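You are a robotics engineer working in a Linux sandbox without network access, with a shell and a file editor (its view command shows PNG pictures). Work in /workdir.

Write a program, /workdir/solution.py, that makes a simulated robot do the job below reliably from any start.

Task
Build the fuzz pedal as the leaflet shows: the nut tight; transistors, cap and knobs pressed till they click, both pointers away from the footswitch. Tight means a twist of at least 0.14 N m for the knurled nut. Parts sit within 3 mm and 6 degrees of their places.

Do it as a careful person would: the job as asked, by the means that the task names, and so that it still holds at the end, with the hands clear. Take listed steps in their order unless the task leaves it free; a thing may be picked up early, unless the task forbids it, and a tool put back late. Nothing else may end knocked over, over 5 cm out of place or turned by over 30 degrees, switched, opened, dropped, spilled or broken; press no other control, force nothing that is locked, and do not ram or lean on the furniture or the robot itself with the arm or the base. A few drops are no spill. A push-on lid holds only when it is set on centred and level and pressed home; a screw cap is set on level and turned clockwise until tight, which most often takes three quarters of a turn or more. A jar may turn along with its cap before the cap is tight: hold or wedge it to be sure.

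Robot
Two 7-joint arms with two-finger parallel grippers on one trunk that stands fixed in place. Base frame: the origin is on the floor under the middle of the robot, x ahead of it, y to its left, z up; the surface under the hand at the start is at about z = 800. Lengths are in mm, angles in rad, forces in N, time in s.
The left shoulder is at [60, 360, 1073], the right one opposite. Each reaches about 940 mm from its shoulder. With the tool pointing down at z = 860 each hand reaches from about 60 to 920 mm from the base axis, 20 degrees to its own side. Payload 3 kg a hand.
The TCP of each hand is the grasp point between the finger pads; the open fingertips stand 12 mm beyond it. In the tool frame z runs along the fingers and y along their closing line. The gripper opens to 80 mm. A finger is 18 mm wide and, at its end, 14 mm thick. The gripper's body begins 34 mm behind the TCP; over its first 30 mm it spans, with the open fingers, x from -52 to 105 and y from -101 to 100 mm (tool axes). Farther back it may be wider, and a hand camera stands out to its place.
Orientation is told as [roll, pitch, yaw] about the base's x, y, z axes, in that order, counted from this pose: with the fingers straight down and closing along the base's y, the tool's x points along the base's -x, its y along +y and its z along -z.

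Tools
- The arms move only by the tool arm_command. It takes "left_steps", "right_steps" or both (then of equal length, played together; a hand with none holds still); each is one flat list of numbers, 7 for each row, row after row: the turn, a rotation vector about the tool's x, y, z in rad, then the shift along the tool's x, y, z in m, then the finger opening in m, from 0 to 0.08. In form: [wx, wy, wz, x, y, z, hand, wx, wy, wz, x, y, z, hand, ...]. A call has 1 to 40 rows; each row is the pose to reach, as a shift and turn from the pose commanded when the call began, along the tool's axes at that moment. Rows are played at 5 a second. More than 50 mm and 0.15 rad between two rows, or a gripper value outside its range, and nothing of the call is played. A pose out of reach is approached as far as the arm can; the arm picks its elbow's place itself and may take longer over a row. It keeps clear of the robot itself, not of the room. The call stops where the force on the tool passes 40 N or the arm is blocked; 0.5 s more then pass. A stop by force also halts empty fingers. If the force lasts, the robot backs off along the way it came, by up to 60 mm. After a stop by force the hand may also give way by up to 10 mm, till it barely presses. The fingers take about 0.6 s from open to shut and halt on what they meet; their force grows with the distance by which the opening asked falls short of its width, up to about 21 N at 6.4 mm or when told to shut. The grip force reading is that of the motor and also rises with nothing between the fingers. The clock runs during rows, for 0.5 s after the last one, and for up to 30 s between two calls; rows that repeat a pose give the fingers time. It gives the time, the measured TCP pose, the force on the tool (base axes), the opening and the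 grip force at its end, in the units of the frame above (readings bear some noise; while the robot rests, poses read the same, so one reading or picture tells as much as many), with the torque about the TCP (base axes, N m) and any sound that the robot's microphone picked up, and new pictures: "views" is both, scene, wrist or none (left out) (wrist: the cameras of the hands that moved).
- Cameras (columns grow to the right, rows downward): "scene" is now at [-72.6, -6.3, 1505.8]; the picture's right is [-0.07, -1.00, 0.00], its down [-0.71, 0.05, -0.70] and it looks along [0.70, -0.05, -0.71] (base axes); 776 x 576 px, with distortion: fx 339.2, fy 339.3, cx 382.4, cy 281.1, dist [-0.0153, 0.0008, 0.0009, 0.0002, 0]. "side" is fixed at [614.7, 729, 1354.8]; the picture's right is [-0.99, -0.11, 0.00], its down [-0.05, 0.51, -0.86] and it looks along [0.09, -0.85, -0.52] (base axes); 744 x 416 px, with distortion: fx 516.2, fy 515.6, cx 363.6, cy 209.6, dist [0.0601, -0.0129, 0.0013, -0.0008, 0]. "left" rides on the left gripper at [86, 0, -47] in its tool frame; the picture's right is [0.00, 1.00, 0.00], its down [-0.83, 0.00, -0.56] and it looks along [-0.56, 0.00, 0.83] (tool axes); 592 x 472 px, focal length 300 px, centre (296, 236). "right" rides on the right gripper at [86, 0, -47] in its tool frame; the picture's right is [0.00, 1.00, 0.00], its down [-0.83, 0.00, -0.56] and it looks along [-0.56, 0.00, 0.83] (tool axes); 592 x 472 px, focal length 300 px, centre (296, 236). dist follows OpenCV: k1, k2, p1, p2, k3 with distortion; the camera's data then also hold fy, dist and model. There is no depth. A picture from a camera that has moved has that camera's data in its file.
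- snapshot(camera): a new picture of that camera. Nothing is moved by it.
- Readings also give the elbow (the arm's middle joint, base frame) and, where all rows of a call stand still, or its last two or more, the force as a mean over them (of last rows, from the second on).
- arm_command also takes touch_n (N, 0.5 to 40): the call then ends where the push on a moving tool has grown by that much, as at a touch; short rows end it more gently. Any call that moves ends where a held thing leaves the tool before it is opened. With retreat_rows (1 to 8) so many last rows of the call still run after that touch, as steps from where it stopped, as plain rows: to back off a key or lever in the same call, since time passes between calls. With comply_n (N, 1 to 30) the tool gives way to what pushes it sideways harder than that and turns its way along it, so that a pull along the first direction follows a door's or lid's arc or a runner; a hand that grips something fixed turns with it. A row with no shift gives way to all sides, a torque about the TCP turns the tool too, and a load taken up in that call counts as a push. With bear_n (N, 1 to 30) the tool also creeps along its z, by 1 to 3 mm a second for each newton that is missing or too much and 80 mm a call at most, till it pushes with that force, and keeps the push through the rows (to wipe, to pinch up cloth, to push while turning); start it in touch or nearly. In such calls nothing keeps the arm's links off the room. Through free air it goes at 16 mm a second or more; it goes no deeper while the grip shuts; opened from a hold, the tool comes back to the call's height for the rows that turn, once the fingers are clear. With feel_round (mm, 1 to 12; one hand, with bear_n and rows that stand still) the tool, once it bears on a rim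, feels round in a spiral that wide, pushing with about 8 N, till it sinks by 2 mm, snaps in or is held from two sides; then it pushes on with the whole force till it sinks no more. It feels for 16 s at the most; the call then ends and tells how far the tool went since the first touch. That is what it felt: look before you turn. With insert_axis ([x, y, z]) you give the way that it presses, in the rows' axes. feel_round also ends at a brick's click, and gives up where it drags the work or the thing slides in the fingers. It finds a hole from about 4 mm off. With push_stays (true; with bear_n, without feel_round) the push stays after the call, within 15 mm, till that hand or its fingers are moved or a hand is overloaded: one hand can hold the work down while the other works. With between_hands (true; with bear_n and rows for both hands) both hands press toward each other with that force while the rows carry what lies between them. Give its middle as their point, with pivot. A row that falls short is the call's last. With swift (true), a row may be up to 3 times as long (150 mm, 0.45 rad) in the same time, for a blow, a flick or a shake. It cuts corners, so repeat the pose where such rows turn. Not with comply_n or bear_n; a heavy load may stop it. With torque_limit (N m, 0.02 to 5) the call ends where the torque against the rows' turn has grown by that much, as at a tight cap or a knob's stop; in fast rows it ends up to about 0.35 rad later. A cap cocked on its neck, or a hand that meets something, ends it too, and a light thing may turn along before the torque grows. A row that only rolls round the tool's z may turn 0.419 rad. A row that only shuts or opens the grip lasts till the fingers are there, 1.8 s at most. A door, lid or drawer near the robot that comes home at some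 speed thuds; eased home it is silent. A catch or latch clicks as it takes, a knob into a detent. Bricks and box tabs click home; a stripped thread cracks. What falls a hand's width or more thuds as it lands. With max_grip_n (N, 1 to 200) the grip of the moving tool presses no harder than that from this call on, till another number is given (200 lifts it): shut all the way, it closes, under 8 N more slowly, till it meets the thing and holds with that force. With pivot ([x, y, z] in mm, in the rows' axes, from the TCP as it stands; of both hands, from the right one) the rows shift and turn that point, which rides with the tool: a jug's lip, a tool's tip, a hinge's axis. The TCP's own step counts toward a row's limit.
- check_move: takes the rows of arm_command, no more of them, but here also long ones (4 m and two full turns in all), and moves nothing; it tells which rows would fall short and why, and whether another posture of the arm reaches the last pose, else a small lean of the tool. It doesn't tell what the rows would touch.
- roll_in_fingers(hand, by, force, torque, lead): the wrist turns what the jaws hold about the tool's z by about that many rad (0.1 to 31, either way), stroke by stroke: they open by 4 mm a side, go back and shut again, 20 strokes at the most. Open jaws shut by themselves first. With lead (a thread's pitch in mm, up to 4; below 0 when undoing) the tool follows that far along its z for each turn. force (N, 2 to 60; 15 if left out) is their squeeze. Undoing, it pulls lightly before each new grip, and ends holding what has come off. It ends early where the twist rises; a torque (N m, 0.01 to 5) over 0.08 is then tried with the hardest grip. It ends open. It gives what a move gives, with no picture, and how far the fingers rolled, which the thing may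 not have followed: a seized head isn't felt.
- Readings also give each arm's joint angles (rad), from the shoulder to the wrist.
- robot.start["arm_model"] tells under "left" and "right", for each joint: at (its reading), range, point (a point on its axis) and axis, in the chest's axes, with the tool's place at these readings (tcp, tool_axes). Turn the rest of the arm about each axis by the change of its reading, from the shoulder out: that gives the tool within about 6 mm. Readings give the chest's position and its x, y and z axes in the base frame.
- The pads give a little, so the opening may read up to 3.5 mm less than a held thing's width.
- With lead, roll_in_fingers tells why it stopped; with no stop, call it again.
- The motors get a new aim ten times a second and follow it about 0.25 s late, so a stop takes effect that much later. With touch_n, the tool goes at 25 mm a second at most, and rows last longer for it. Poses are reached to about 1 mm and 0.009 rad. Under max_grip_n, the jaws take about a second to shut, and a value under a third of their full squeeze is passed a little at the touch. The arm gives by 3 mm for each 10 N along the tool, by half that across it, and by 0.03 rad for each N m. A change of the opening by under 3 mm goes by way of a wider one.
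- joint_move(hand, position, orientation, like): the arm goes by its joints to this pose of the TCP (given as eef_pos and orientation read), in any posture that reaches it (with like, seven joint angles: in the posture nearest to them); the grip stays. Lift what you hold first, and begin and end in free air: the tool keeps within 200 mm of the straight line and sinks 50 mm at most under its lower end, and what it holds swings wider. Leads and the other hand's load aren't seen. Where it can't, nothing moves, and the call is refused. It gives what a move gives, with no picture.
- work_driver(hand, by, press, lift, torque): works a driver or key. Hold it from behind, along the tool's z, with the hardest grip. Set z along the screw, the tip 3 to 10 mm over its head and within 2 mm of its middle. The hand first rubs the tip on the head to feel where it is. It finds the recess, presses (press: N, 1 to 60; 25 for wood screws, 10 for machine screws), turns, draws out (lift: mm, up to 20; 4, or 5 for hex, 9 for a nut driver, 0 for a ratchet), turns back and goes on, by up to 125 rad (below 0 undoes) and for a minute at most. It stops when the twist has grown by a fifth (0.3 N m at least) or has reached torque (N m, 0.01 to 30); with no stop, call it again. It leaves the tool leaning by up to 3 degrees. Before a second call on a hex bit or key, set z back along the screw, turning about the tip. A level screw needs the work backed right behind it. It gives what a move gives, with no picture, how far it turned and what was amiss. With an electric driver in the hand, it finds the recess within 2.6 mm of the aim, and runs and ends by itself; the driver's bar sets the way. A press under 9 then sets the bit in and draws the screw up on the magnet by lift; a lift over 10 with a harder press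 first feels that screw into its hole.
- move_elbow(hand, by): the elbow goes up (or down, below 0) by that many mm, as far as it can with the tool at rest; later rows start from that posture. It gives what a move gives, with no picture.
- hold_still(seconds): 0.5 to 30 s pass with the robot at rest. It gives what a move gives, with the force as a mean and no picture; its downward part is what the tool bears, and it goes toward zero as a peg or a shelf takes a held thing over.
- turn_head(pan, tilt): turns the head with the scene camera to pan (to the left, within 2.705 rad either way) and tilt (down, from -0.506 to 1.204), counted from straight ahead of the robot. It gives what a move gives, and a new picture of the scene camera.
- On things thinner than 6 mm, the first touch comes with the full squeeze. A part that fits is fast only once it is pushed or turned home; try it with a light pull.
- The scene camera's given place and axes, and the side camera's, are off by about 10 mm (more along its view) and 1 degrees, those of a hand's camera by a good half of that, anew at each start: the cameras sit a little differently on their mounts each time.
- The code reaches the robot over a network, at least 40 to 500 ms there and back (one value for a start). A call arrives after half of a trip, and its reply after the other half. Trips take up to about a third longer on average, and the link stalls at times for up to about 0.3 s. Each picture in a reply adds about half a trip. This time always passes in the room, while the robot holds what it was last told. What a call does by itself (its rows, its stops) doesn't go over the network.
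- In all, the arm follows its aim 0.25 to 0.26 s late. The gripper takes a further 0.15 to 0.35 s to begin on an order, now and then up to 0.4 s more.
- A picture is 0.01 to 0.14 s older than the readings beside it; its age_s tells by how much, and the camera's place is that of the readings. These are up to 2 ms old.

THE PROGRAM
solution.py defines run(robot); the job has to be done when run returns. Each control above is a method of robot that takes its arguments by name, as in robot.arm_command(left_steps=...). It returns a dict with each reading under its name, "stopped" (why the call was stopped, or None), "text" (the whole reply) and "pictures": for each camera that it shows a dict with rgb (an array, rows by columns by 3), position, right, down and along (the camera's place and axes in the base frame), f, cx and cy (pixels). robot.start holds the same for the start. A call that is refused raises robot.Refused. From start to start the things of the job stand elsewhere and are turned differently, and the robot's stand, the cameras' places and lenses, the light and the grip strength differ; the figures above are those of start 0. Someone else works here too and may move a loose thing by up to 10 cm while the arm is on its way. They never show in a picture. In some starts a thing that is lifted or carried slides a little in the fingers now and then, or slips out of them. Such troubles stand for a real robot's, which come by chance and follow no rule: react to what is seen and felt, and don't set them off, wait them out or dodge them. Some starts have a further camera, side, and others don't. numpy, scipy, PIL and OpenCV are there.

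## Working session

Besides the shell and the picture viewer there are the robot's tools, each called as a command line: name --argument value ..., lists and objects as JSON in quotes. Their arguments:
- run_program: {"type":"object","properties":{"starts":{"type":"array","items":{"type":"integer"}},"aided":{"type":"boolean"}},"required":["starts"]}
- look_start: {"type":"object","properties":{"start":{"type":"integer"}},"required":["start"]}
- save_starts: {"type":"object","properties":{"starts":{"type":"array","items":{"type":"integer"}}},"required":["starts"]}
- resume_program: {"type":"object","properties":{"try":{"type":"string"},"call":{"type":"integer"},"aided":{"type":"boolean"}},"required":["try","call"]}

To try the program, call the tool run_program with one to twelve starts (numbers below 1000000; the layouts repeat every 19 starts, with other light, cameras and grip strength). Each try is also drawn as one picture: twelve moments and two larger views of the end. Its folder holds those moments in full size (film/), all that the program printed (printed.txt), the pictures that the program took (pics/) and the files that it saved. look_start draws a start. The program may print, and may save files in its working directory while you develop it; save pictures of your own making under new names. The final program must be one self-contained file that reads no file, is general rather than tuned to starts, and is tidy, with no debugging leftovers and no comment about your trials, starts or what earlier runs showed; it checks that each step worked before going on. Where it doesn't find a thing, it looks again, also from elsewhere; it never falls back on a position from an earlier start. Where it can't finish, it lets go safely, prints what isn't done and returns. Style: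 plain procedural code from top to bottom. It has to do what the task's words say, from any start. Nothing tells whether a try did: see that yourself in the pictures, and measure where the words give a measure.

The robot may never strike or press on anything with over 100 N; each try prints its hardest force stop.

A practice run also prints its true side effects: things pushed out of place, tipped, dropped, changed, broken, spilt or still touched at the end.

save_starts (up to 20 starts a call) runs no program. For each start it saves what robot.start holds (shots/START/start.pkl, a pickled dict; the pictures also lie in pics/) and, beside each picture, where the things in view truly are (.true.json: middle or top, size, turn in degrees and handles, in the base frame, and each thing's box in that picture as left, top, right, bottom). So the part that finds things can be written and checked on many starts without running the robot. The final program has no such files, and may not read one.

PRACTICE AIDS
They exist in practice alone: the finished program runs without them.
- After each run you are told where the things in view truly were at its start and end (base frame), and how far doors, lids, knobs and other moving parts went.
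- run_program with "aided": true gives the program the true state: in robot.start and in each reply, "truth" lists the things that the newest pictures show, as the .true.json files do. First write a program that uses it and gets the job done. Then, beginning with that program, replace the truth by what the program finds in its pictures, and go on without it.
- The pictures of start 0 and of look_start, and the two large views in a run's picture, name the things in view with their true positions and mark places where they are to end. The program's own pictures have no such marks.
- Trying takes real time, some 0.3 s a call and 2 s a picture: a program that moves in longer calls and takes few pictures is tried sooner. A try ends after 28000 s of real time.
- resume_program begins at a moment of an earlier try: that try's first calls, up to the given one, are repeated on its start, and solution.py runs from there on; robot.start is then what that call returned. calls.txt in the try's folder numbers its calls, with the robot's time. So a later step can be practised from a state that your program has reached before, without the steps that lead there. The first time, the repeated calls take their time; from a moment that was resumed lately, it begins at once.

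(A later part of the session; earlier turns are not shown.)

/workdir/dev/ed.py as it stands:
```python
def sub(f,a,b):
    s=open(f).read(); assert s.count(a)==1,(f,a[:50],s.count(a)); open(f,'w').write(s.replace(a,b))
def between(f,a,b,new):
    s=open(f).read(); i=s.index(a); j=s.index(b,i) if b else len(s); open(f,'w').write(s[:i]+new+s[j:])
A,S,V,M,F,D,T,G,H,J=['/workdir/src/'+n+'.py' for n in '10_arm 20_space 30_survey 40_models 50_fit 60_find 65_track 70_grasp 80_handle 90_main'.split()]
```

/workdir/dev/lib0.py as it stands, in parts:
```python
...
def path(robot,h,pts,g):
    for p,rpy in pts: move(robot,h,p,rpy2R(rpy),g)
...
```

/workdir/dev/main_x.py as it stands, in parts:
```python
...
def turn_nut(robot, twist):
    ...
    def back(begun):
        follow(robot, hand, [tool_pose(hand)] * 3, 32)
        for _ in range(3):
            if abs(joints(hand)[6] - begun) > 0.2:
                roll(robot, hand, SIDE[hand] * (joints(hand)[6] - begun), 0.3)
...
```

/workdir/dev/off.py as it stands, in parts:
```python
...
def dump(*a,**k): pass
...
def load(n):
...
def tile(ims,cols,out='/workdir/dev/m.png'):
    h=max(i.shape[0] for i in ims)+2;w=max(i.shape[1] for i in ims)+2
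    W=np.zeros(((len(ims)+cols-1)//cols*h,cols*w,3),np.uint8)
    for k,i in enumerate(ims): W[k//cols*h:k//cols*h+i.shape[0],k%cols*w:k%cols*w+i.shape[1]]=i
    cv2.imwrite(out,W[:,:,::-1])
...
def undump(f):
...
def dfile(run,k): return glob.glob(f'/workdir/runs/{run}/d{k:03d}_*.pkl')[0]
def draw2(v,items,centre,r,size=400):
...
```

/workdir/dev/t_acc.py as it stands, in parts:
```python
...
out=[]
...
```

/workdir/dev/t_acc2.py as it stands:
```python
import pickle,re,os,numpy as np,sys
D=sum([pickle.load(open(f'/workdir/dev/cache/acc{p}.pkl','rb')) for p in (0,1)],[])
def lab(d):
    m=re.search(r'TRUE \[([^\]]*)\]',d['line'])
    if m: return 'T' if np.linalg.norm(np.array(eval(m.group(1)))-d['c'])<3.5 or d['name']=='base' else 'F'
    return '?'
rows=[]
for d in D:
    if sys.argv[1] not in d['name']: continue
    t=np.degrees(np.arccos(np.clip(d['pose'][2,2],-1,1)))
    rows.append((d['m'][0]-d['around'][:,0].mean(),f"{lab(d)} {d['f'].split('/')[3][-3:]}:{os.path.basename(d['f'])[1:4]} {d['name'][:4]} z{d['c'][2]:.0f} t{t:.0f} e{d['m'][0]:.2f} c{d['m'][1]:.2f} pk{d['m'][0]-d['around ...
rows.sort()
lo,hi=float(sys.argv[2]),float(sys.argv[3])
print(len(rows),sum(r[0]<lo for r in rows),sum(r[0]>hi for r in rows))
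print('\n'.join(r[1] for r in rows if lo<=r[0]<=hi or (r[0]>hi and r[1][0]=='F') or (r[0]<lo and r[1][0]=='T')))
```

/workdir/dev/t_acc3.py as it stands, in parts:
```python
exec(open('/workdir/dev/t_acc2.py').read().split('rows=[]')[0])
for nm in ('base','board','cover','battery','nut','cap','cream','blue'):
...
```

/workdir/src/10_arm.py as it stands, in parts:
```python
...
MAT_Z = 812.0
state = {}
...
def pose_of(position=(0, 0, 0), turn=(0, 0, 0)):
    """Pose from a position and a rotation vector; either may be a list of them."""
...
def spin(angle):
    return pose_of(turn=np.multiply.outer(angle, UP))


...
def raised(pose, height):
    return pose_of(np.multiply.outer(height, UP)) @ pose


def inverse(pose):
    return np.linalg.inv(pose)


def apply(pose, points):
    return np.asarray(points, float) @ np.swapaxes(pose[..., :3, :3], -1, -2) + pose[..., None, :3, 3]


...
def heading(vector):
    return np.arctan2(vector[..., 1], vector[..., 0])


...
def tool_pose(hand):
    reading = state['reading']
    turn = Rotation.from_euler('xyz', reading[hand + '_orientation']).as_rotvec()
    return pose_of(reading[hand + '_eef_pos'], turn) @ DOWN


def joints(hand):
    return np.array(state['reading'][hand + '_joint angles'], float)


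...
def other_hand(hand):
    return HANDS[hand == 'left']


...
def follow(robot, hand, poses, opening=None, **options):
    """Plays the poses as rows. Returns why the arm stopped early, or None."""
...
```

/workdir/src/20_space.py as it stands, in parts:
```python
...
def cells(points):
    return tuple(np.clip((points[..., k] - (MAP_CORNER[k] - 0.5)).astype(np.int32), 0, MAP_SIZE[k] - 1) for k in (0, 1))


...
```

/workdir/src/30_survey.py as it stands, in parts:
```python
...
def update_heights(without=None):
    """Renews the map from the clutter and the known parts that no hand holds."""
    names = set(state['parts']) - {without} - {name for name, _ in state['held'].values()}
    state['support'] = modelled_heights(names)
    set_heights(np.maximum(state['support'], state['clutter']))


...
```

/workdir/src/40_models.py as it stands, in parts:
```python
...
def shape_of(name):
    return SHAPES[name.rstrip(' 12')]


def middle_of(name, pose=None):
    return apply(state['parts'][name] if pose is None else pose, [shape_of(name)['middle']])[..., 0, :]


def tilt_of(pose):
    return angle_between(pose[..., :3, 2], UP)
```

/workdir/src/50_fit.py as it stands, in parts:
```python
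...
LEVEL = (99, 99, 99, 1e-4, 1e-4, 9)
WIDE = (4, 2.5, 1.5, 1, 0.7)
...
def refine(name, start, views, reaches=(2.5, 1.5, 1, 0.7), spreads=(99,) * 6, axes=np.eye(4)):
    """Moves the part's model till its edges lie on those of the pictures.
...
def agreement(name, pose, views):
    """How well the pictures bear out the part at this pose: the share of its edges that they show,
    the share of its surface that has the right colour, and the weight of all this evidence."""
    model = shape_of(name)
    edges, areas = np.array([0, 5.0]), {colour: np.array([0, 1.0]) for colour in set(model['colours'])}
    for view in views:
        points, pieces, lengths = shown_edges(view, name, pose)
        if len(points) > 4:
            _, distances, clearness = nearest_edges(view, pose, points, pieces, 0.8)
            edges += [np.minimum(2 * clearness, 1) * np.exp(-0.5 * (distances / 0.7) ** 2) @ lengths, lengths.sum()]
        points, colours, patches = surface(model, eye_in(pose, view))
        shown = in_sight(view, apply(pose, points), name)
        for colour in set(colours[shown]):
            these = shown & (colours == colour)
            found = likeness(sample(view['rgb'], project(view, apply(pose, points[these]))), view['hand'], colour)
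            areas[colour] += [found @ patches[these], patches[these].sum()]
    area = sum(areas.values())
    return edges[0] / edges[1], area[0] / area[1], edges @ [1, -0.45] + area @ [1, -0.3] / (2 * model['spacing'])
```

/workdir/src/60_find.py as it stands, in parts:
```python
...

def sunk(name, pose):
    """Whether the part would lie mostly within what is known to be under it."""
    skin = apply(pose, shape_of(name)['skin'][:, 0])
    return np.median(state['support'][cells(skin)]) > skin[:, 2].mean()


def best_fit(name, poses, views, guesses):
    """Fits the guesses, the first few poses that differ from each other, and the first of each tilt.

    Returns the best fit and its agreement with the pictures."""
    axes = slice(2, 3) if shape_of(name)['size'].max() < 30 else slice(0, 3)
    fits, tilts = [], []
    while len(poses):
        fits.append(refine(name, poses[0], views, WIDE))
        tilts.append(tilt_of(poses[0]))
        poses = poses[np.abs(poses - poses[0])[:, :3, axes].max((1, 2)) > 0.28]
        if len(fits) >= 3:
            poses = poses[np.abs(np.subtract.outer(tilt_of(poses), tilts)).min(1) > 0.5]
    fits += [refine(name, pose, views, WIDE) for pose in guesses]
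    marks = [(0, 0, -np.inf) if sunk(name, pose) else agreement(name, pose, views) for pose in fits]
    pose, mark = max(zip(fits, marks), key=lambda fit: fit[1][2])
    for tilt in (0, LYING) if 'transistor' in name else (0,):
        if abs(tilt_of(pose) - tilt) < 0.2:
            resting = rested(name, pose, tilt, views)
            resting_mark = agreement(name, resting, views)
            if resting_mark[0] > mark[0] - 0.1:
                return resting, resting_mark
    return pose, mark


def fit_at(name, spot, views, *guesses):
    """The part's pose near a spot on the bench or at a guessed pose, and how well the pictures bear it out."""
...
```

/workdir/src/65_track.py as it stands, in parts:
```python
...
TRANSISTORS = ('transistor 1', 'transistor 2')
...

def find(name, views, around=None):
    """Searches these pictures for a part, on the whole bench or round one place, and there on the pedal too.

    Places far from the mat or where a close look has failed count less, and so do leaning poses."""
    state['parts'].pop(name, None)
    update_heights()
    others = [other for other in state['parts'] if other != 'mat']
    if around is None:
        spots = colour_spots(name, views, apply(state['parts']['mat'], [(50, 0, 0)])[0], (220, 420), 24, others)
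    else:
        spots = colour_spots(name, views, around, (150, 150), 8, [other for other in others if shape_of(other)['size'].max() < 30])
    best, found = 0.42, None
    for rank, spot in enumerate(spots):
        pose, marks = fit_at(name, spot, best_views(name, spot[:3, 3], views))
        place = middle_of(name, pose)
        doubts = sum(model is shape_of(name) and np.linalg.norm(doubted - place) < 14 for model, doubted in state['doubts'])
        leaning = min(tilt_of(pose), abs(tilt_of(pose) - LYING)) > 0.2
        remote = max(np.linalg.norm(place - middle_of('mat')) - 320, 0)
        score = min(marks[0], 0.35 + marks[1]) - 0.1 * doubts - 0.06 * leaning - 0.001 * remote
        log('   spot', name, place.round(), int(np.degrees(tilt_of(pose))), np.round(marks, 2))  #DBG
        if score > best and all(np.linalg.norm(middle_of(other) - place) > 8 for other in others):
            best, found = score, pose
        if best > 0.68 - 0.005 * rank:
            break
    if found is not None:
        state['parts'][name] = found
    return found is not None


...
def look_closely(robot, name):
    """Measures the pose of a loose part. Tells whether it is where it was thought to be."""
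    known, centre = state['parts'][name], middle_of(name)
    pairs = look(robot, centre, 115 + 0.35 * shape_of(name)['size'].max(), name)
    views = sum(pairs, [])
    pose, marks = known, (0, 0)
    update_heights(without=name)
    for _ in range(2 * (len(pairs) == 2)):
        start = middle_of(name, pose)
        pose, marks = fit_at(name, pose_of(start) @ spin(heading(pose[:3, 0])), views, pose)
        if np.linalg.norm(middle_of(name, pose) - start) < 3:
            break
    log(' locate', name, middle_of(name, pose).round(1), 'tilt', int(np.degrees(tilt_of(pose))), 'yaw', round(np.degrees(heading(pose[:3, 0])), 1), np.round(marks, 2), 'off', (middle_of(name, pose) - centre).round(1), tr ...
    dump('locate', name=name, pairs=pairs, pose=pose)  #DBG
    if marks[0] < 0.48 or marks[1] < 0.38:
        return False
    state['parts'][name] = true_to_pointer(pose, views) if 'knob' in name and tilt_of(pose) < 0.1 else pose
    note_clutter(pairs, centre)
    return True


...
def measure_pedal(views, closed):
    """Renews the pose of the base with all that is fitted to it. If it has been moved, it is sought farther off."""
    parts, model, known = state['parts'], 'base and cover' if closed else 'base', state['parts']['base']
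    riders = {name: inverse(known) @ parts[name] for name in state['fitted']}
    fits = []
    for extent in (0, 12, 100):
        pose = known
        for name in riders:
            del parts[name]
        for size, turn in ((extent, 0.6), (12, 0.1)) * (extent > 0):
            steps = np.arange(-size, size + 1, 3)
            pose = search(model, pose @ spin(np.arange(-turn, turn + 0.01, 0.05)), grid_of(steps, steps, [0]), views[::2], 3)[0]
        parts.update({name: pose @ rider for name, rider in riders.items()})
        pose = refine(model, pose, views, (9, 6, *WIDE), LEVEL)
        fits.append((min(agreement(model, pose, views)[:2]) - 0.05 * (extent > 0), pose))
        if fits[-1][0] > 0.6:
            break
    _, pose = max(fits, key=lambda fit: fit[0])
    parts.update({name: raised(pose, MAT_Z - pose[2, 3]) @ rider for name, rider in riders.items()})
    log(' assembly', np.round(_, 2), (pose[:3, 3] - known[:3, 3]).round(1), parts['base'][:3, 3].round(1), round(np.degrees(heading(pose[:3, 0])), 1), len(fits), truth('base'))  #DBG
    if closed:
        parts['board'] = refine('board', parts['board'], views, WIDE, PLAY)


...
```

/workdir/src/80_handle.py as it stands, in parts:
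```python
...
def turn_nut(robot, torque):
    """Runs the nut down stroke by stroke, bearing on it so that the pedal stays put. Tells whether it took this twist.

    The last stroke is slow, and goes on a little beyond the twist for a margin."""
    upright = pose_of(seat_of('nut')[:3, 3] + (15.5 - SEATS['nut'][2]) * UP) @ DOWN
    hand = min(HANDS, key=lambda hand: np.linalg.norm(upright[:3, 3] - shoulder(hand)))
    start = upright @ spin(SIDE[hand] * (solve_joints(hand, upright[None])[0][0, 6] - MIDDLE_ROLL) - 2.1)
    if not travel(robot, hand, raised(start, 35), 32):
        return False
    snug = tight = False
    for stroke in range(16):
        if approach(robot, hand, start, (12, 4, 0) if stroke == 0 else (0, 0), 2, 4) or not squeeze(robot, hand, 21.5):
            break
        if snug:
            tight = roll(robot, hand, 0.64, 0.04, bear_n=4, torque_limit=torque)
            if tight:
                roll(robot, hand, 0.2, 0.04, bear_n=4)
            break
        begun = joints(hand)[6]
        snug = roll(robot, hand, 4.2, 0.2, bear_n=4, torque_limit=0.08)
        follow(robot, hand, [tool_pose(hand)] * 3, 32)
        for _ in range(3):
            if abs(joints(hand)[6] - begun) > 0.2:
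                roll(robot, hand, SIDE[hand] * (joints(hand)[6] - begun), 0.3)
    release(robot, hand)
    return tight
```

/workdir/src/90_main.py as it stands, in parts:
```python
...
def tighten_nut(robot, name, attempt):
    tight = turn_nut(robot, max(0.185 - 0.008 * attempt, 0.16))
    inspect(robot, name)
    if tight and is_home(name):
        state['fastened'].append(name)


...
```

```bash
cd /workdir && f(){ awk -v a=$2 -v b=$3 '$1>=a && $1<=b' runs/039_start$1/log.txt | grep -v ' spot \|elbow' | sed 's/np.float64//g; s/  */ /g' | cut -c1-${4:-200}; echo; }; f 228 1040 1130 330; f 236 1130 1345; f 244 1050 1160; f 244 1430 1530; f 246 1540 1620
```

```text
1050 grip right 21.5 20.8 39.6
1055 roll 4.2 0.08 None [554.3 0.5 868.4] 1.25 [0.02, -0.04, 0.04] [-3.6, -1.5, 3.4] 20.8
1067 grip right 21.5 21.3 39.0
1072 roll 4.2 0.08 None [555.3 -0.7 868.5] 1.272 [-0.05, -0.02, 0.0] [0.9, -1.6, 3.1] 21.3
1084 grip right 21.5 20.6 38.9
1088 roll 4.2 0.08 None [555. -0.3 867.9] 1.281 [-0.04, 0.05, -0.04] [-0.8, -2.2, 4.9] 20.4
1100 grip right 21.5 20.8 39.3
1104 roll 4.2 0.08 None [555. -0.2 868. ] 1.29 [-0.05, -0.01, 0.01] [-3.2, 0.8, 5.6] 20.7
1110 HARD right in row 13 (right hand): the force on the tool passed its limit at 40 N (the readings are from after the stop); the commanded pose is now the m [554. -2. 866.] [0.5, 0.0, -0.1] 31.8
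1117 grip right 21.5 20.8 39.2
1121 roll 4.2 0.08 None [555.3 0. 868.5] 1.304 [-0.06, 0.05, -0.04] [1.4, -0.5, 3.8] 20.8

1135 grip right 21.5 20.9 30.3
1138 roll 0.64 0.185 stopped in row 9 (TORQUE [ 654.1 -100.1 870.2] -2.288 [-0.02, 0.0, -0.09] [0.4, 0.4, 0.1] 20.1
1140 roll 0.2 None None [ 654.5 -100.2 870.2] -2.119 [0.0, 0.05, 0.17] [-1.1, -1.4, 4.2] 20.2
1155 assembly 0.59 [ 0.6 1.9 -0.1] [714.7 -98.3 812. ] 1.7 3 
1155 inspect nut [-0.5 -0.3 -6.2] [ -1.1 -0.8 -120.4] [ 0.75 0.52 221.9 ] True 
1155 dump 39 inspect real 3017
1155 STEP fit_part cap 0
1185 locate cap [ 716.2 -273.4 815. ] tilt 175 yaw -168.0 [ 0.54 0.85 329.79] off [ 0.6 0.1 -0. ] 
1185 dump 40 locate real 3047
1185 plan cap ('right', 'rest', 11.6, 22, 36, 31)
1210 over cap [ 0.44 0.72 43.09] 2.81
1210 dump 41 over real 3115
1210 STEP fit_part cap 1
1223 locate cap [ 716.1 -273.3 815.1] tilt 175 yaw -168.8 [ 0.55 0.85 330.63] off [-0.1 0.1 0.1] 
1223 dump 42 locate real 3138
1238 assembly 0.6 [ 0. 0.2 -0.1] [714.8 -98.1 812. ] 1.7 1 
1238 dump 43 inspect real 3162
1238 plan cap ('right', 'rest', 11.8, 22, 36, 30)
1262 over cap [ 0.61 0.86 71.62] 3.2
1262 dump 44 over real 3219
1262 STEP fit_part cap 2
1290 locate cap [ 716. -273.3 818.3] tilt 0 yaw -4.8 [ 0.67 0.85 343.65] off [-0.1 -0.1 3.2] 
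1290 dump 45 locate real 3257
1306 assembly 0.45 [ 0.1 -2. 0.4] [ 714.9 -100. 812. ] 0.2 3 
1306 dump 46 inspect real 3307
1306 plan cap ('right', 'seat', 0.4, 22, 36, 0)
1326 over cap [ 0.73 0.71 72.94] 0.05
1326 dump 47 over real 3328
1331 down None 0.93
1334 grip right 22 21.3 30.5
1344 in hand [-0.07 -0.12 -0.25] [0. 0.1 0. ] [0.82 0.82 0.21 0.51 0.53] 21.3 [ 654.8 -101.3 900.3] 
1344 dump 48 held real 3348

1052 roll 4.2 0.08 None [652.6 -48.2 869.5] 1.26 [-0.03, 0.05, 0.04] [-0.5, -1.4, 4.0] 21.2
1065 grip right 21.5 20.8 21.6
1070 roll 4.2 0.08 stopped in row 21 TORQUE [652.6 -48.6 869.2] 1.23 [-0.02, 0.02, -0.07] [0.3, 1.5, 0.8] 20.3
1083 grip right 21.5 21.3 21.0
1089 roll 0.64 0.185 None [653. -48.9 868.5] -1.988 [-0.05, -0.01, 0.15] [-1.6, -0.1, 4.0] 20.6
1108 assembly 0.72 [-0.1 0.6 -0.2] [712.2 -48.7 812. ] 0.9 1 
1108 inspect nut [ 0.6 0.7 -6.4] [-0.8 -0.5 -5.1] [ 0.78 0.51 222.27] True 
1108 dump 31 inspect real 2611
1108 STEP tighten_nut nut 1
1126 grip right 21.5 20.4 21.2
1127 roll 4.2 0.08 stopped in row 2 (TORQUE [652.7 -49.9 869.8] -2.662 [0.05, -0.05, -0.08] [0.9, -1.4, -0.9] 20.4
1134 grip right 21.5 20.2 21.5
1136 roll 0.64 0.177 stopped in row 3 (TORQUE [651.8 -49.7 869.5] -2.634 [0.0, -0.04, -0.1] [-0.8, -0.6, 0.7] 20.2
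1138 roll 0.2 None None [652.2 -49.8 869.3] -2.464 [0.0, -0.03, 0.17] [0.6, -0.4, 2.1] 21.2
1154 assembly 0.78 [-0.2 -0.2 -0.3] [712. -48.9 812. ] 1.5 1 
1154 inspect nut [ 0.5 0.8 -6.5] [-0.3 -0.6 -5.1] [ 0.83 0.49 226.71] True 
1154 dump 32 inspect real 2682
1154 STEP fit_part cap 0

1438 locate blue knob [780.6 132.1 820.4] tilt 0 yaw -148.8 [ 0.71 0.94 530.6 ] off [0.4 0. 0. ] 
1438 dump 42 locate real 3045
1438 plan blue knob ('left', 'seat', 1.2, 19.8, 31, 9)
1452 over blue knob [ 0.7 0.94 132.97] 0.18
1452 dump 43 over real 3069
1458 down None 0.55
1462 grip left 19.8 18.7 21.9
1465 seating blue knob [2.75] 61.1
1476 in hand [ 0.25 -0.37 -0.9 ] [-0.2 2.2 0.3] [0.71 0.52 0.3 0.65 0.38] 18.7 [767.2 -64.3 889.6] 
1476 dump 44 held real 3103
1485 heard: snap
1485 lowered None [ 0.37 0.06 -0.32] 
1513 assembly 0.69 [-0.1 0. -0.3] [712.1 -48.9 812. ] 1.6 1 
1513 inspect blue knob [-0.1 -0.3 -1.5] [-1.9 0.7 0.5] [ 0.77 0.84 512.68] True 
1513 dump 45 inspect real 3153
1521 END None set()

1552 assembly 0.65 [-0.6 0.6 0.6] [764. 0.4 812. ] 3.9 1 
1552 dump 49 inspect real 3526
1552 plan blue knob ('right', 'seat', 1.2, 19.8, 34, 8)
1565 over blue knob [ 0.71 0.89 125.7 ] 0.52
1565 dump 50 over real 3546
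1571 down None 0.84
1576 grip right 19.8 18.6 26.3
1578 seating blue knob [-3.23] 76.4
1583 in hand [ 0.16 0. -0.85] [ 0.1 -1.6 0.8] [0.69 0.38 0.33 0.38 0.6 ] 18.6 [819. -10.4 889.8] 
1583 dump 51 held real 3568
1592 heard: snap
1592 lowered None [-0.57 0.12 0.21] 
1608 assembly 0.72 [-0.4 -0. 0.1] [763.7 0.4 812. ] 3.9 1 
1608 inspect blue knob [-0.1 -0.2 -1. ] [-0.2 -0.9 0.8] [ 0.79 0.86 509.75] True 
1608 dump 52 inspect real 3608
1618 END None set()
```

```bash
cd /workdir && cat src/70_grasp.py
```

```text
# ---------------------------------------------------------------- planning grasps

AWKWARD, IMPOSSIBLE = 15.0, 50.0
RELEASE = 7.5


def patch(xs, zs):
    return grid_of(np.linspace(*xs, 2 + int(np.ptp(xs))), [0], np.linspace(*zs, 2 + int(2 * np.ptp(zs))))


def grip(uses, span, sides, xs, zs, avoid=((0, 0), (99, 99)), frame=np.eye(4), cost=0):
    """A way to hold a part: the pads close along the frame's y, from one of so many sides, on the patch xs by zs,
    and keep off the patch to avoid."""
    middle = [np.mean(xs), 0, np.mean(zs)]
    return {'uses': uses, 'span': span, 'sides': sides, 'frame': frame @ pose_of(middle), 'cost': cost,
            'patch': patch(xs, zs) - middle, 'avoid': patch(*avoid) - middle}


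def end_grip(height, radius):
    return grip(['rest'], height, 2, (-radius, radius), (-radius, radius), frame=pose_of((0, 0, height / 2), (np.pi / 2, 0, 0)))


BOTH_USES = ['seat', 'rest']
GRIPS = {'board': [grip(BOTH_USES, 48.2, 2, (-6, 6), (-1.5, 2.5)), grip(BOTH_USES, 34.9, 2, (POT_X - 3, POT_X + 3), (15, 36))],
         'cover': [grip(BOTH_USES, 58.2, 2, (-7, 7), (17, 32))],
         'battery': [grip(BOTH_USES, 48.3, 2, (-7.5, 7.5), (4, 9), frame=pose_of((0.35, 0, 0)) @ spin(np.pi / 2)),
                     grip(['rest'], 25.6, 2, (-7.5, 7.5), (3, 13))],
         'transistor': [grip(BOTH_USES, 9.2, 720, (0, 0), (8, 16), ((-3.5, 3.5), (5.6, 6.4))),
                        grip(['pass'], 4.2, 720, (0, 0), (1, 3.5), ((-30, 30), (5.6, 7))), end_grip(16, 1.5)],
         'nut': [grip(BOTH_USES, 21.5, 720, (0, 0), (1.5, 9)), end_grip(9.6, 7)],
         'cap': [grip(BOTH_USES, 22, 720, (0, 0), (1.5, 9)), end_grip(12.7, 5)],
         'knob': [grip(BOTH_USES, 19.8, 720, (0, 0), (5, 16), ((-6, 6), (0, 3))), end_grip(16.8, 6)]}
# Side, lean, shift across and along the pads, clearance, two slips of alignment, turn on the seat.
GRASP_BOUNDS = ((-0.1, 1.1), (-np.pi, np.pi), (-8, 8), (0, 14), (5, 14), (-1, 1), (-1, 1), (-3.5, 3.5))


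def grips_of(name):
    return next(grips for kind, grips in GRIPS.items() if kind in name)


def pinch(name):
    """A last resort for a small part that has fallen over: the pads close on it from any side, and turn it as they may."""
    upright = inverse(state['parts'][name]) @ pose_of(middle_of(name))
    return grip(['rest'], shape_of(name)['size'].max() - 1, 720, (-3, 3), (-1, 2), frame=upright, cost=3)


def lean_of(poses):
    return angle_between(poses[..., :3, 2], -UP)


def backed(pose, distance):
    """The pose drawn back upward, square to the closing line, so that the pads slide past what is between them."""
    closing = pose[:3, 1]
    return pose_of(distance * unit(UP - closing * closing[2])) @ pose


def minimise(cost, bounds, effort=12):
    """Improves many random points by trial steps, keeping ever fewer of them. Returns the best as a row, and its cost."""
    random, (low, high) = state['random'], np.transpose(bounds)
    points = random.uniform(low, high, (40 * effort ** 2, len(low)))
    costs = np.concatenate([cost(batch) for batch in np.split(points, effort)])
    for keep in np.geomspace(10 * effort, 1, effort + 2).round().astype(int):
        order = np.argsort(costs)[:keep]
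        size = (20 * effort // keep, keep, len(low))
        steps = random.normal(size=size) * 0.1 ** random.uniform(0.7, 2.3, size[:2] + (1,)) * (random.random(size) < 0.5)
        trials = np.clip(points[order] + steps * (high - low), low, high)
        family, marks = np.vstack([points[None, order], trials]), np.vstack([costs[order], cost(np.vstack(trials)).reshape(-1, keep)])
        points, costs = family[marks.argmin(0), np.arange(keep)], marks.min(0)
    return points, costs[0]


def limit(excess):
    return np.where(excess > 0, IMPOSSIBLE + excess, 0)


def pose_costs(hand, poses, shut, opened):
    """How ill each pose suits a hand whose fingers move between two openings."""
    angles, beyond = solve_joints(hand, poses)
    fingers = np.minimum(*(room_under(apply(poses, finger_points(opening)), [0, 1]) for opening in (shut, opened)))
    body = room_under(apply(poses, BODY_POINTS), [0, 1])
    lacks = np.maximum([beyond + 3, 1 - fingers[0], 2 - body[0], -arm_room(hand, angles)], 0).T
    strain = 0.6 * np.maximum(1.1 - angles[:, 3], 0) + 0.3 * np.maximum(np.abs(angles[:, 6] - MIDDLE_ROLL) - 2.2, 0)
    return (limit(np.maximum(lacks - [4.5, 1, 2, 10], 0).sum(1)) + np.minimum(lacks, 10) @ [0.3, 3, 1.5, 0.5] + strain
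            + 0.05 * np.clip(-fingers[1], 0, 10) + 0.1 * np.clip(-body[1], 0, 15))


def landing_costs(name, placed):
    """How ill a part lands from these poses: a transistor is laid on its side, all else stood upright."""
    return 1.5 * (tilt_of(placed) - LYING * ('transistor' in name)) ** 2


def grasps_of(way, x):
    """For rows of grasp figures: the tool's pose on the part once held and while it closes, the opening, and the hold's cost."""
    side, lean, across, along, clearance = x[:, :5].T
    slips = 0.7 * (x[:, 5:7] - np.clip(x[:, 5:7], -0.5, 0.5))
    frames = way['frame'] @ spin(2 * np.pi * np.round(side * way['sides']) / way['sides'])
    pads = pitch(lean) @ DOWN @ pose_of(np.c_[-across, 0 * across, -along])

    def depth(points):
        across, _, along = np.moveaxis(apply(inverse(pads), points), -1, 0)
        return np.min([9 - np.abs(across), along + 4.5, TIP - along], 0)
    share = np.clip(depth(way['patch']) - 0.5, 0, 1).mean(1)
    slip = np.abs(slips).sum(1)
    costs = (limit(np.maximum(20 * (0.33 - share), depth(way['avoid']).max(1) + 1)) + 1.5 * (1 - share) ** 2 + 0.3 * (1 - share)
             + 0.03 * np.abs(across) + 0.01 * np.abs(along - 5) + 0.04 * (14 - clearance) + 6 * slip + 100 * slip ** 2 + way['cost'])
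    closing = frames @ pose_of(turn=np.c_[slips[:, 0], 0 * slip, slips[:, 1]]) @ pads
    return frames @ pads, closing, way['span'] + clearance + 20 * slip, costs


def holding_costs(name, use, loads):
    """How ill each pose in the hand suits the use, wherever the part is to go."""
    skin = shape_of(name)['skin'][:, 0]
    skin = apply(loads, skin[::len(skin) // 100 + 1])
    costs = limit((-skin[..., 2] - 30 - 0.2 * np.abs(skin[..., 0])).max(1))
    lean = np.arctan2(loads[:, 0, 2], -loads[:, 2, 2])
    if use == 'seat':
        return costs + limit(30 * (np.abs(lean) - 0.7)) + 2 * lean ** 2 + ('knob' in name) * 5 * np.maximum(-lean - 0.1, 0)
    if use == 'pass':
        return costs + limit(30 * (np.abs(np.abs(lean) - 1.8) - 0.4)) + 2
    leans = np.linspace(-0.44, 0.8, 12)[:, None]
    return costs + 5 + (landing_costs(name, pitch(leans) @ DOWN @ loads) + 0.3 * leans ** 2).min(0)


def seating_poses(name, loads, turns):
    return seat_of(name) @ spin(turns * (name in ANY_TURN)) @ inverse(loads)


def grasp_costs(hand, name, way, use, x):
    pose = state['parts'][name]
    grasps, closing, opening, costs = grasps_of(way, x)
    picks = pose @ closing
    costs += 1.2 * lean_of(picks) ** 2 + 6 * (use == 'seat' and tilt_of(pose) > 0.2 and 'transistor' not in name)
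    costs += limit(30 * np.maximum(lean_of(picks) - 1, np.abs(picks[:, 2, 1]) - 0.4))
    for missed in state['misses']:
        apart = np.sum((picks[:, :3, 3] - missed[:3, 3]) ** 2, 1) / 60 + (1 - (picks[:, :3, 1] @ missed[:3, 1]) ** 2) / 0.1
        costs += 3 * np.exp(-apart)
    live = costs < IMPOSSIBLE
    if live.any():
        costs[live] += holding_costs(name, use, inverse(grasps[live]))
    live = costs < IMPOSSIBLE
    if live.any():
        costs[live] += pose_costs(hand, picks[live], way['span'], opening[live])
    if live.any() and use == 'seat':
        costs[live] += pose_costs(hand, seating_poses(name, inverse(grasps[live]), x[live, 7]), way['span'], way['span'] + RELEASE)
    return costs + 10 * IMPOSSIBLE * ~live


def plan_grasp(name, uses=('seat', 'pass', 'rest')):
    """The best way to take the part: to seat it, else to pass it to the other hand, else to set it down better.

    Where there is none, its cost is IMPOSSIBLE."""
    update_heights(without=name)
    best = {'cost': IMPOSSIBLE}
    ways = grips_of(name) + [pinch(name)] * bool(shape_of(name)['size'].max() < 30 and tilt_of(state['parts'][name]) > 1)
    hands = [hand for hand in HANDS if np.linalg.norm(middle_of(name) - shoulder(hand)) < 990]
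    for effort in (12, 24):
        for (use, least), way, hand in itertools.product((('seat', 0), ('pass', 2.2), ('rest', 5.1)), ways, hands):
            if use in uses and use in way['uses'] and best['cost'] > least + way['cost']:
                x, cost = minimise(lambda x: grasp_costs(hand, name, way, use, x), GRASP_BOUNDS, effort)
                if cost < best['cost']:
                    (grasp,), (closing,), (opening,), _ = grasps_of(way, x)
                    best = dict(cost=cost, hand=hand, use=use, grasp=grasp, closing=closing, span=way['span'], opening=opening)
        if best['cost'] < 10:
            break
    update_heights()
    return best
```

```bash
cd /workdir && cp -r src dev/src_ctx11 && cat > dev/t_x.py <<'E'
exec(open('/workdir/dev/off.py').read())
d=undump(dfile('039_start236',43)); known=dict(state['parts'])
d=undump(dfile('039_start236',46)); views=d['views']; bad=state['parts']['base'].copy()
state['parts']=dict(known); m='base and cover'
for nm,p in (('known',known['base']),('bad',bad)):
    print(nm,np.round(agreement(m,p,views),2))
    for r in ((9,6,*WIDE),WIDE,WIDE[2:]):
        q=refine(m,p,views,r,LEVEL); print('  ',len(r),q[:3,3].round(1),round(np.degrees(heading(q[:3,0])),1),np.round(agreement(m,q,views),2),[round(agreement(m,q,[v])[0],2) for v in views])
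tile([draw2(v,[(m,known['base'])],middle_of('base'),100,500) for v in views[::2]],2)
print([v['hand'] for v in views])
E
OMP_NUM_THREADS=1 python3 dev/t_x.py; grep assembly runs/039_start236/log.txt
```

```text
known [5.10000e-01 7.70000e-01 2.53632e+03]
   7 [ 714.5 -100.   812.2] 0.2 [4.80000e-01 7.50000e-01 2.32122e+03] [np.float64(0.43), np.float64(0.38), np.float64(0.54), np.float64(0.56)]
   5 [714.9 -98.2 811.8] 1.8 [5.50000e-01 7.80000e-01 2.68165e+03] [np.float64(0.49), np.float64(0.53), np.float64(0.58), np.float64(0.59)]
   3 [714.9 -98.2 811.8] 1.8 [5.50000e-01 7.70000e-01 2.68492e+03] [np.float64(0.49), np.float64(0.53), np.float64(0.57), np.float64(0.59)]
bad [4.70000e-01 7.50000e-01 2.26226e+03]
   7 [ 714.5 -100.   812.1] 0.2 [4.80000e-01 7.50000e-01 2.32572e+03] [np.float64(0.43), np.float64(0.38), np.float64(0.54), np.float64(0.56)]
   5 [ 714.5 -100.   812. ] 0.2 [4.90000e-01 7.50000e-01 2.34086e+03] [np.float64(0.44), np.float64(0.38), np.float64(0.54), np.float64(0.56)]
   3 [ 714.6 -100.   811.9] 0.2 [4.90000e-01 7.50000e-01 2.34409e+03] [np.float64(0.45), np.float64(0.38), np.float64(0.54), np.float64(0.55)]
['right', 'right', 'right', 'right']
303  assembly 0.75 [-0.2 -0.1 -0.3] [ 714.7 -100.5  812. ] 0.0 1 
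420  assembly 0.69 [ 0.1  0.3 -0.5] [ 714.9 -100.3  812. ] -0.1 1 
519  assembly 0.74 [ 0.  -0.1 -0.3] [ 714.9 -100.3  812. ] 0.0 1 
575  assembly 0.75 [-0.2  0.2 -0.4] [ 714.7 -100.2  812. ] -0.1 1 
640  assembly 0.69 [ 0.2 -0.4 -0.1] [ 714.9 -100.5  812. ] -0.0 1 
710  assembly 0.78 [-0.   0.2 -0.2] [ 714.8 -100.3  812. ] -0.1 1 
736  assembly 0.75 [ 0.1  0.  -0.3] [ 714.9 -100.3  812. ] -0.1 1 
818  assembly 0.77 [ 0.1 -0.1 -0.2] [ 715.  -100.4  812. ] -0.1 1 
904  assembly 0.69 [0.  0.1 0.1] [ 715.  -100.3  812. ] -0.1 1 
973  assembly 0.77 [-0.9  0.1 -0.2] [ 714.1 -100.2  812. ] 0.1 1 
1155  assembly 0.59 [ 0.6  1.9 -0.1] [714.7 -98.3 812. ] 1.7 3 
1238  assembly 0.6 [ 0.   0.2 -0.1] [714.8 -98.1 812. ] 1.7 1 
1306  assembly 0.45 [ 0.1 -2.   0.4] [ 714.9 -100.   812. ] 0.2 3 
1366  assembly 0.55 [-0.3  1.2  0. ] [714.5 -98.8 812. ] 1.6 3 
1453  assembly 0.59 [ 0.5  0.3 -0.1] [715.  -98.5 812. ] 1.9 3 
1582  assembly 0.58 [-0.3 -0.4  0.1] [714.7 -98.8 812. ] 1.6 3 
1670  assembly 0.54 [ 0.4  0.9 -0.1] [715.1 -97.9 812. ] 2.2 3 
```

View /workdir/dev/m.png

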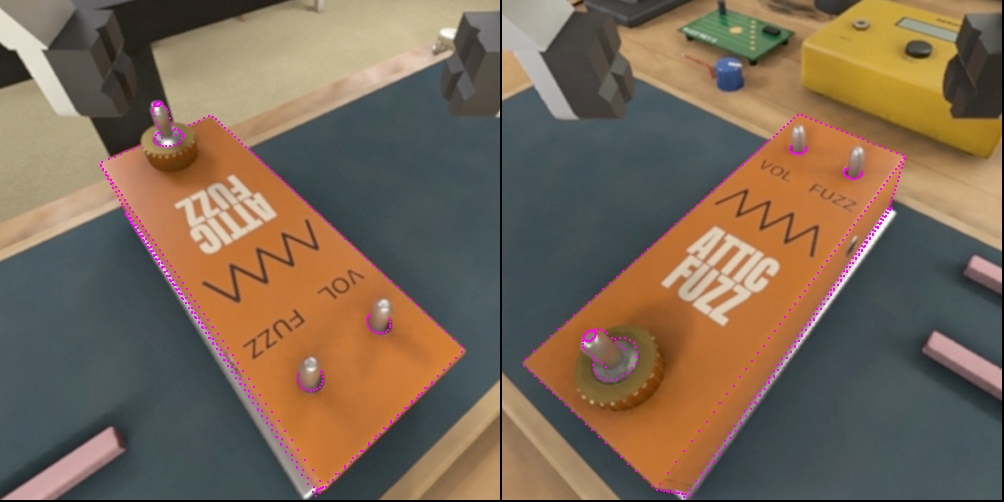

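```bash
cd /workdir && cat > /tmp/e.py <<'E'
exec(open('/workdir/dev/ed.py').read())
sub(F,'''    """How well the pictures bear out the part at this pose: the share of its edges that they show,
    the share of its surface that has the right colour, and the weight of all this evidence."""''',
'''    """How well the pictures bear out the part at this pose: the share of its edges that they show, the share of its
    surface that has the right colour, the weight of all this evidence, and the share of its brass that looks like brass."""''')
sub(F,"for colour in set(model['colours'])}\n    for view in views:\n        points, pieces","for colour in {'brass', *model['colours']}}\n    for view in views:\n        points, pieces")
sub(F,'''    area = sum(areas.values())
    return edges[0] / edges[1], area[0] / area[1], edges @ [1, -0.45] + area @ [1, -0.3] / (2 * model['spacing'])''',
'''    area = sum(areas.values())
    weight = edges @ [1, -0.45] + area @ [1, -0.3] / (2 * model['spacing'])
    return np.divide(*edges), np.divide(*area), weight, np.divide(*areas['brass'])''')
sub(D,'''def sunk(name, pose):
    """Whether the part would lie mostly within what is known to be under it."""
    skin = apply(pose, shape_of(name)['skin'][:, 0])
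    return np.median(state['support'][cells(skin)]) > skin[:, 2].mean()
''','''def judged(name, pose, views):
    """The agreement of a loose part. It counts less as far as the part would lie within what is known to be under it.

    A transistor that isn't upright is told from other metal things by its brass peg."""
    edges, colours, weight, brass = agreement(name, pose, views)
    skin = apply(pose, shape_of(name)['skin'][:, 0])
    buried = np.mean(state['support'][cells(skin)] > skin[:, 2] + 2)
    peg = (min(0.5 * brass, 0.2) - 0.08) * (name in TRANSISTORS and tilt_of(pose) > 0.3)
    return edges + peg - 0.5 * buried, colours, weight - 2 * buried * abs(weight)
''')
sub(D,"marks = [(0, 0, -np.inf) if sunk(name, pose) else agreement(name, pose, views) for pose in fits]\n    pose, mark = max(zip(fits, marks), key=lambda fit: fit[1][2])",
"pose, mark = max(((pose, judged(name, pose, views)) for pose in fits), key=lambda fit: fit[1][2])")
sub(D,"resting_mark = agreement(name, resting, views)","resting_mark = judged(name, resting, views)")
sub(T,'''def find(name, views, around=None):''','''def doubts_at(name, place):
    """How often a close look has failed to show such a part at this place."""
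    return sum(model is shape_of(name) and np.linalg.norm(doubted - place) < 14 for model, doubted in state['doubts'])


def find(name, views, around=None):''')
sub(T,"        doubts = sum(model is shape_of(name) and np.linalg.norm(doubted - place) < 14 for model, doubted in state['doubts'])\n        leaning","        leaning")
sub(T,"- 0.1 * doubts -","- 0.1 * doubts_at(name, place) -")
sub(T,'''    """Measures the pose of a loose part. Tells whether it is where it was thought to be."""''',
'''    """Measures the pose of a loose part. Tells whether it is where it was thought to be.

    Where the search keeps coming back to a place of the right colour, fainter edges will do."""''')
sub(T,"    if marks[0] < 0.48 or marks[1] < 0.38:","    if marks[0] < 0.48 - 0.035 * min(doubts_at(name, centre), 2) * (marks[1] > 0.5) or marks[1] < 0.38:")
sub(T,"    for extent in (0, 12, 100):\n","    for extent, reaches in ((0, (9, 6)), (0, ()), (12, (9, 6)), (100, (9, 6))):\n")
sub(T,"pose = refine(model, pose, views, (9, 6, *WIDE), LEVEL)","pose = refine(model, pose, views, reaches + WIDE, LEVEL)")
sub(H,"(12, 4, 0) if stroke == 0 else (0, 0)","(12, 4, 0) if stroke == 0 else (4, 0)")
sub(H,"follow(robot, hand, [tool_pose(hand)] * 3, 32)","follow(robot, hand, list(raised(tool_pose(hand), [0, 0, 0, 6])), 32)")
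sub(J,"max(0.185 - 0.008 * attempt, 0.16)","max(0.185 - 0.008 * attempt, 0.15)")
E
python3 /tmp/e.py && cat > dev/t_acc4.py <<'E'
exec(open('/workdir/dev/off.py').read())
part=int(sys.argv[1]); D=pickle.load(open(f'/workdir/dev/cache/acc{part}.pkl','rb')); out=[]
for r in D:
    d=undump(r['f']); name=d['name']; views=d['views']; update_heights(without=name)
    r['j']=judged(name,d['pose'],views)
    if name in TRANSISTORS or abs(r['j'][0]-r['m'][0])>0.02:
        pose=state['parts'][name]
        for _ in range(2):
            start=middle_of(name,pose); pose,marks=fit_at(name,pose_of(start)@spin(heading(pose[:3,0])),views,pose)
            if np.linalg.norm(middle_of(name,pose)-start)<3: break
        r['new']=(middle_of(name,pose),np.degrees(tilt_of(pose)),marks)
    out.append(r)
pickle.dump(out,open(f'/workdir/dev/cache/accb{part}.pkl','wb'))
E
export OMP_NUM_THREADS=1; time (python3 dev/t_acc4.py 0 & python3 dev/t_acc4.py 1; wait)
cat > dev/t_acc5.py <<'E'
exec(open('/workdir/dev/t_acc2.py').read().split('rows=[]')[0].replace('acc{p}','accb{p}'))
for d in sorted(D,key=lambda d:d['f']):
    if 'new' not in d: continue
    c,t,m=d['new']; t0=np.degrees(np.arccos(np.clip(d['pose'][2,2],-1,1)))
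    old=d['m'][0]>=.48 and d['m'][1]>=.38; new=m[0]>=.48 and m[1]>=.38; eased=m[0]>=.41 and m[1]>.5
    if old!=new or (eased and not new) or (new and (np.linalg.norm(c-d['c'])>1.2 or m[0]<0.56 or lab(d)=='F')):
        print(f"{lab(d)} {d['f'].split('/')[3][-3:]}:{os.path.basename(d['f'])[1:4]} {d['name'][:4]} {d['c'].round()} t{t0:.0f} e{d['m'][0]:.2f} c{d['m'][1]:.2f} -> {(c-d['c']).round(1)} t{t:.0f} e{m[0]:.2f} c{m[1]:.2f}",'ACC' if new else 'eased' if eased else 'rej')
E
python3 dev/t_acc5.py
```

```text
T 193:007 tran [667. -47. 820.] t0 e0.57 c0.78 -> [-0.   0.  -0.1] t0 e0.56 c0.78 ACC
F 194:016 tran [780.  14. 839.] t34 e0.49 c0.72 -> [0.1 0.5 0.1] t37 e0.43 c0.71 eased
T 216:035 cap [ 661. -346.  815.] t179 e0.69 c0.81 -> [0.1 0.6 3.2] t0 e0.76 c0.80 ACC
T 225:007 tran [763.   6. 820.] t0 e0.55 c0.54 -> [ 0.1  0.  -0.1] t0 e0.54 c0.53 ACC
? 230:017 tran [ 942. -172.  805.] t95 e0.45 c0.73 -> [-0.1 -0.1 -0. ] t95 e0.57 c0.72 ACC
? 230:020 tran [ 942. -172.  805.] t95 e0.45 c0.69 -> [ 0.  0. -0.] t95 e0.58 c0.71 ACC
? 230:039 tran [ 942. -172.  805.] t95 e0.43 c0.72 -> [-0.1 -0.  -0. ] t95 e0.55 c0.72 ACC
? 233:014 tran [683.  37. 834.] t37 e0.54 c0.67 -> [-0.1 -0.1  2.2] t0 e0.44 c0.57 eased
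? 233:017 tran [683.  36. 834.] t25 e0.51 c0.66 -> [-0.1  2.3  5. ] t150 e0.41 c0.58 rej
? 233:020 tran [683.  36. 836.] t0 e0.49 c0.58 -> [0. 0. 0.] t0 e0.45 c0.58 eased
? 233:023 tran [682.  37. 836.] t17 e0.49 c0.61 -> [-0.  0.  0.] t17 e0.44 c0.61 eased
? 233:025 tran [716.  68. 840.] t147 e0.57 c0.74 -> [ 5.2 -2.7  1.3] t95 e0.32 c0.55 rej
? 233:028 tran [612. 136. 823.] t51 e0.56 c0.73 -> [ 0.  -0.1  0. ] t50 e0.48 c0.73 eased
? 233:063 tran [877. -82. 806.] t87 e0.48 c0.39 -> [ 0. -0. -0.] t87 e0.41 c0.39 rej
? 236:040 cap [ 716. -273.  815.] t176 e0.54 c0.84 -> [-0.1  0.1  3.3] t0 e0.63 c0.83 ACC
? 236:042 cap [ 716. -273.  815.] t175 e0.54 c0.84 -> [-0.   0.1  3.2] t0 e0.63 c0.83 ACC
real	1m48.227s
user	3m26.419s
sys	0m6.595s
```

```bash
cd /workdir && cat > /tmp/e.py <<'E'
exec(open('/workdir/dev/ed.py').read())
sub(T,'''    Where the search keeps coming back to a place of the right colour, fainter edges will do."""''',
'''    A transistor has to show more clearly on the pedal, where much is like it. Where the search keeps coming
    back to a free place of the right colour, fainter edges will do."""''')
sub(T,"    if marks[0] < 0.48 - 0.035 * min(doubts_at(name, centre), 2) * (marks[1] > 0.5) or marks[1] < 0.38:",
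'''    aboard = state['support'][cells(middle_of(name, pose))] > MAT_Z + 1
    leeway = -0.06 * (name in TRANSISTORS) if aboard else 0.035 * min(doubts_at(name, centre), 2) * (marks[1] > 0.5)
    if marks[0] < 0.48 - leeway or marks[1] < 0.38:''')
E
python3 /tmp/e.py; head -3 runs/039_start243/calls.txt | cut -c1-250; grep -n "51[0-6]\.[0-9]" runs/039_start243/calls.txt | cut -c1-420 | head -8; grep -h "offered\|taking" runs/03[6-9]*/log.txt | cut -c1-100; ls runs/039_start243 | grep offer
```

```text
1 1.1 s arm_command
2 2.1 s arm_command
3 4.5 s arm_command
224:224 510.3 s arm_command
225:225 510.3 s snapshot
226:226 511.5 s arm_command
227:227 511.5 s snapshot
228:228 512.5 s arm_command
229:229 512.6 s snapshot
230:230 514.3 s arm_command
231:231 515.1 s arm_command
719   offered [[-0.11, 0.03, 0.99], [1.06, -0.34, 0.74]] [  0.73   0.84 220.55]
726   taking None 0.5
463   offered [[-0.06, -0.03, 1.0], [0.35, 0.91, -0.52]] [  0.69   0.76 153.08]
471   taking None 0.62
787   offered [[-0.0, -0.0, 1.0], [1.02, 0.18, 0.45]] [  0.7    0.74 148.76]
794   taking None 0.94
481   offered [[0.05, 0.05, 1.0], [-0.57, -0.25, 0.18]] [  0.71   0.73 152.29]
487   taking None 1.24
444   offered [[0.0, -0.04, 1.0], [0.31, -0.2, -1.01]] [  0.76   0.86 223.32]
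451   taking None 1.09
512   offered [[-0.09, -0.04, 0.99], [0.87, 0.52, -1.47]] [  0.72   0.85 180.39]
514   taking stopped in row 3 (TOUCH 29.04
626   offered [[-0.06, -0.01, 1.0], [0.08, 0.06, -1.34]] [  0.73   0.76 161.03]
632   taking None 1.13
672   offered [[-0.08, 0.0, 1.0], [1.11, 0.21, 0.36]] [  0.69   0.63 126.8 ]
680   taking None 1.59
d015_offer_transistor1.pkl
d019_offer_transistor1.pkl
```

```bash
cd /workdir && cat > dev/t_x.py <<'E'
exec(open('/workdir/dev/off.py').read())
ims=[]
np.set_printoptions(suppress=True,precision=2)
for f in sorted(glob.glob('/workdir/runs/039*/d*_offer_*')):
    d=undump(f); v=d['views'][-1]; name=d['name']; pose=d['pose']
    g=list(state['held'])[0]; t=other_hand(g); G,T=tool_pose(g),tool_pose(t)
    rel=inverse(T)@G
    print(f[14:36],g,'giver in taker',rel[:3,3],'z',rel[:3,2],'y',rel[:3,1],'part axis',(inverse(T)@pose)[:3,2],'pos',(inverse(T)@pose)[:3,3], joints(t))
    if '243' in f: ims+=[v['rgb'][::-1,::-1]]
tile(ims,2)
E
OMP_NUM_THREADS=1 python3 dev/t_x.py
```

```text
039_start228/d014_offe right giver in taker [-12.03  -4.54  55.86] z [ 1.   -0.   -0.05] y [-0.   -1.    0.01] part axis [-0.06 -0.04 -1.  ] pos [-0.15 -4.17 49.79] [ 0.53  0.27 -0.15  1.96  1.09  0.91 -1.89]
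039_start242/d012_offe right giver in taker [-10.22  -0.88  56.9 ] z [ 1.    0.   -0.08] y [-0.  1. -0.] part axis [-0.03 -0.02 -1.  ] pos [-0.2  -0.74 52.33] [ 0.24  0.54  0.13  1.57  0.92  0.95 -1.76]
039_start243/d015_offe right giver in taker [-8.6  -0.97 56.66] z [ 1.  0. -0.] y [-0.    1.   -0.01] part axis [-0.1   0.01 -1.  ] pos [-0.28 -1.22 54.22] [ 0.21  0.5   0.14  1.58  0.85  0.98 -1.71]
039_start243/d019_offe right giver in taker [-10.93   0.43  58.26] z [ 1.    0.   -0.09] y [ 0.   -1.    0.01] part axis [-0.06  0.02 -1.  ] pos [-0.47  0.38 54.08] [ 0.18  0.48  0.1   1.62  0.93  1.02 -1.8 ]
039_start246/d021_offe right giver in taker [-11.96   0.49  57.37] z [ 1.   -0.   -0.05] y [-0.   -1.    0.01] part axis [-0.1  -0.03 -0.99] pos [-0.44  0.53 52.31] [ 0.13  0.66  0.19  1.34  0.78  1.06 -1.68]
```

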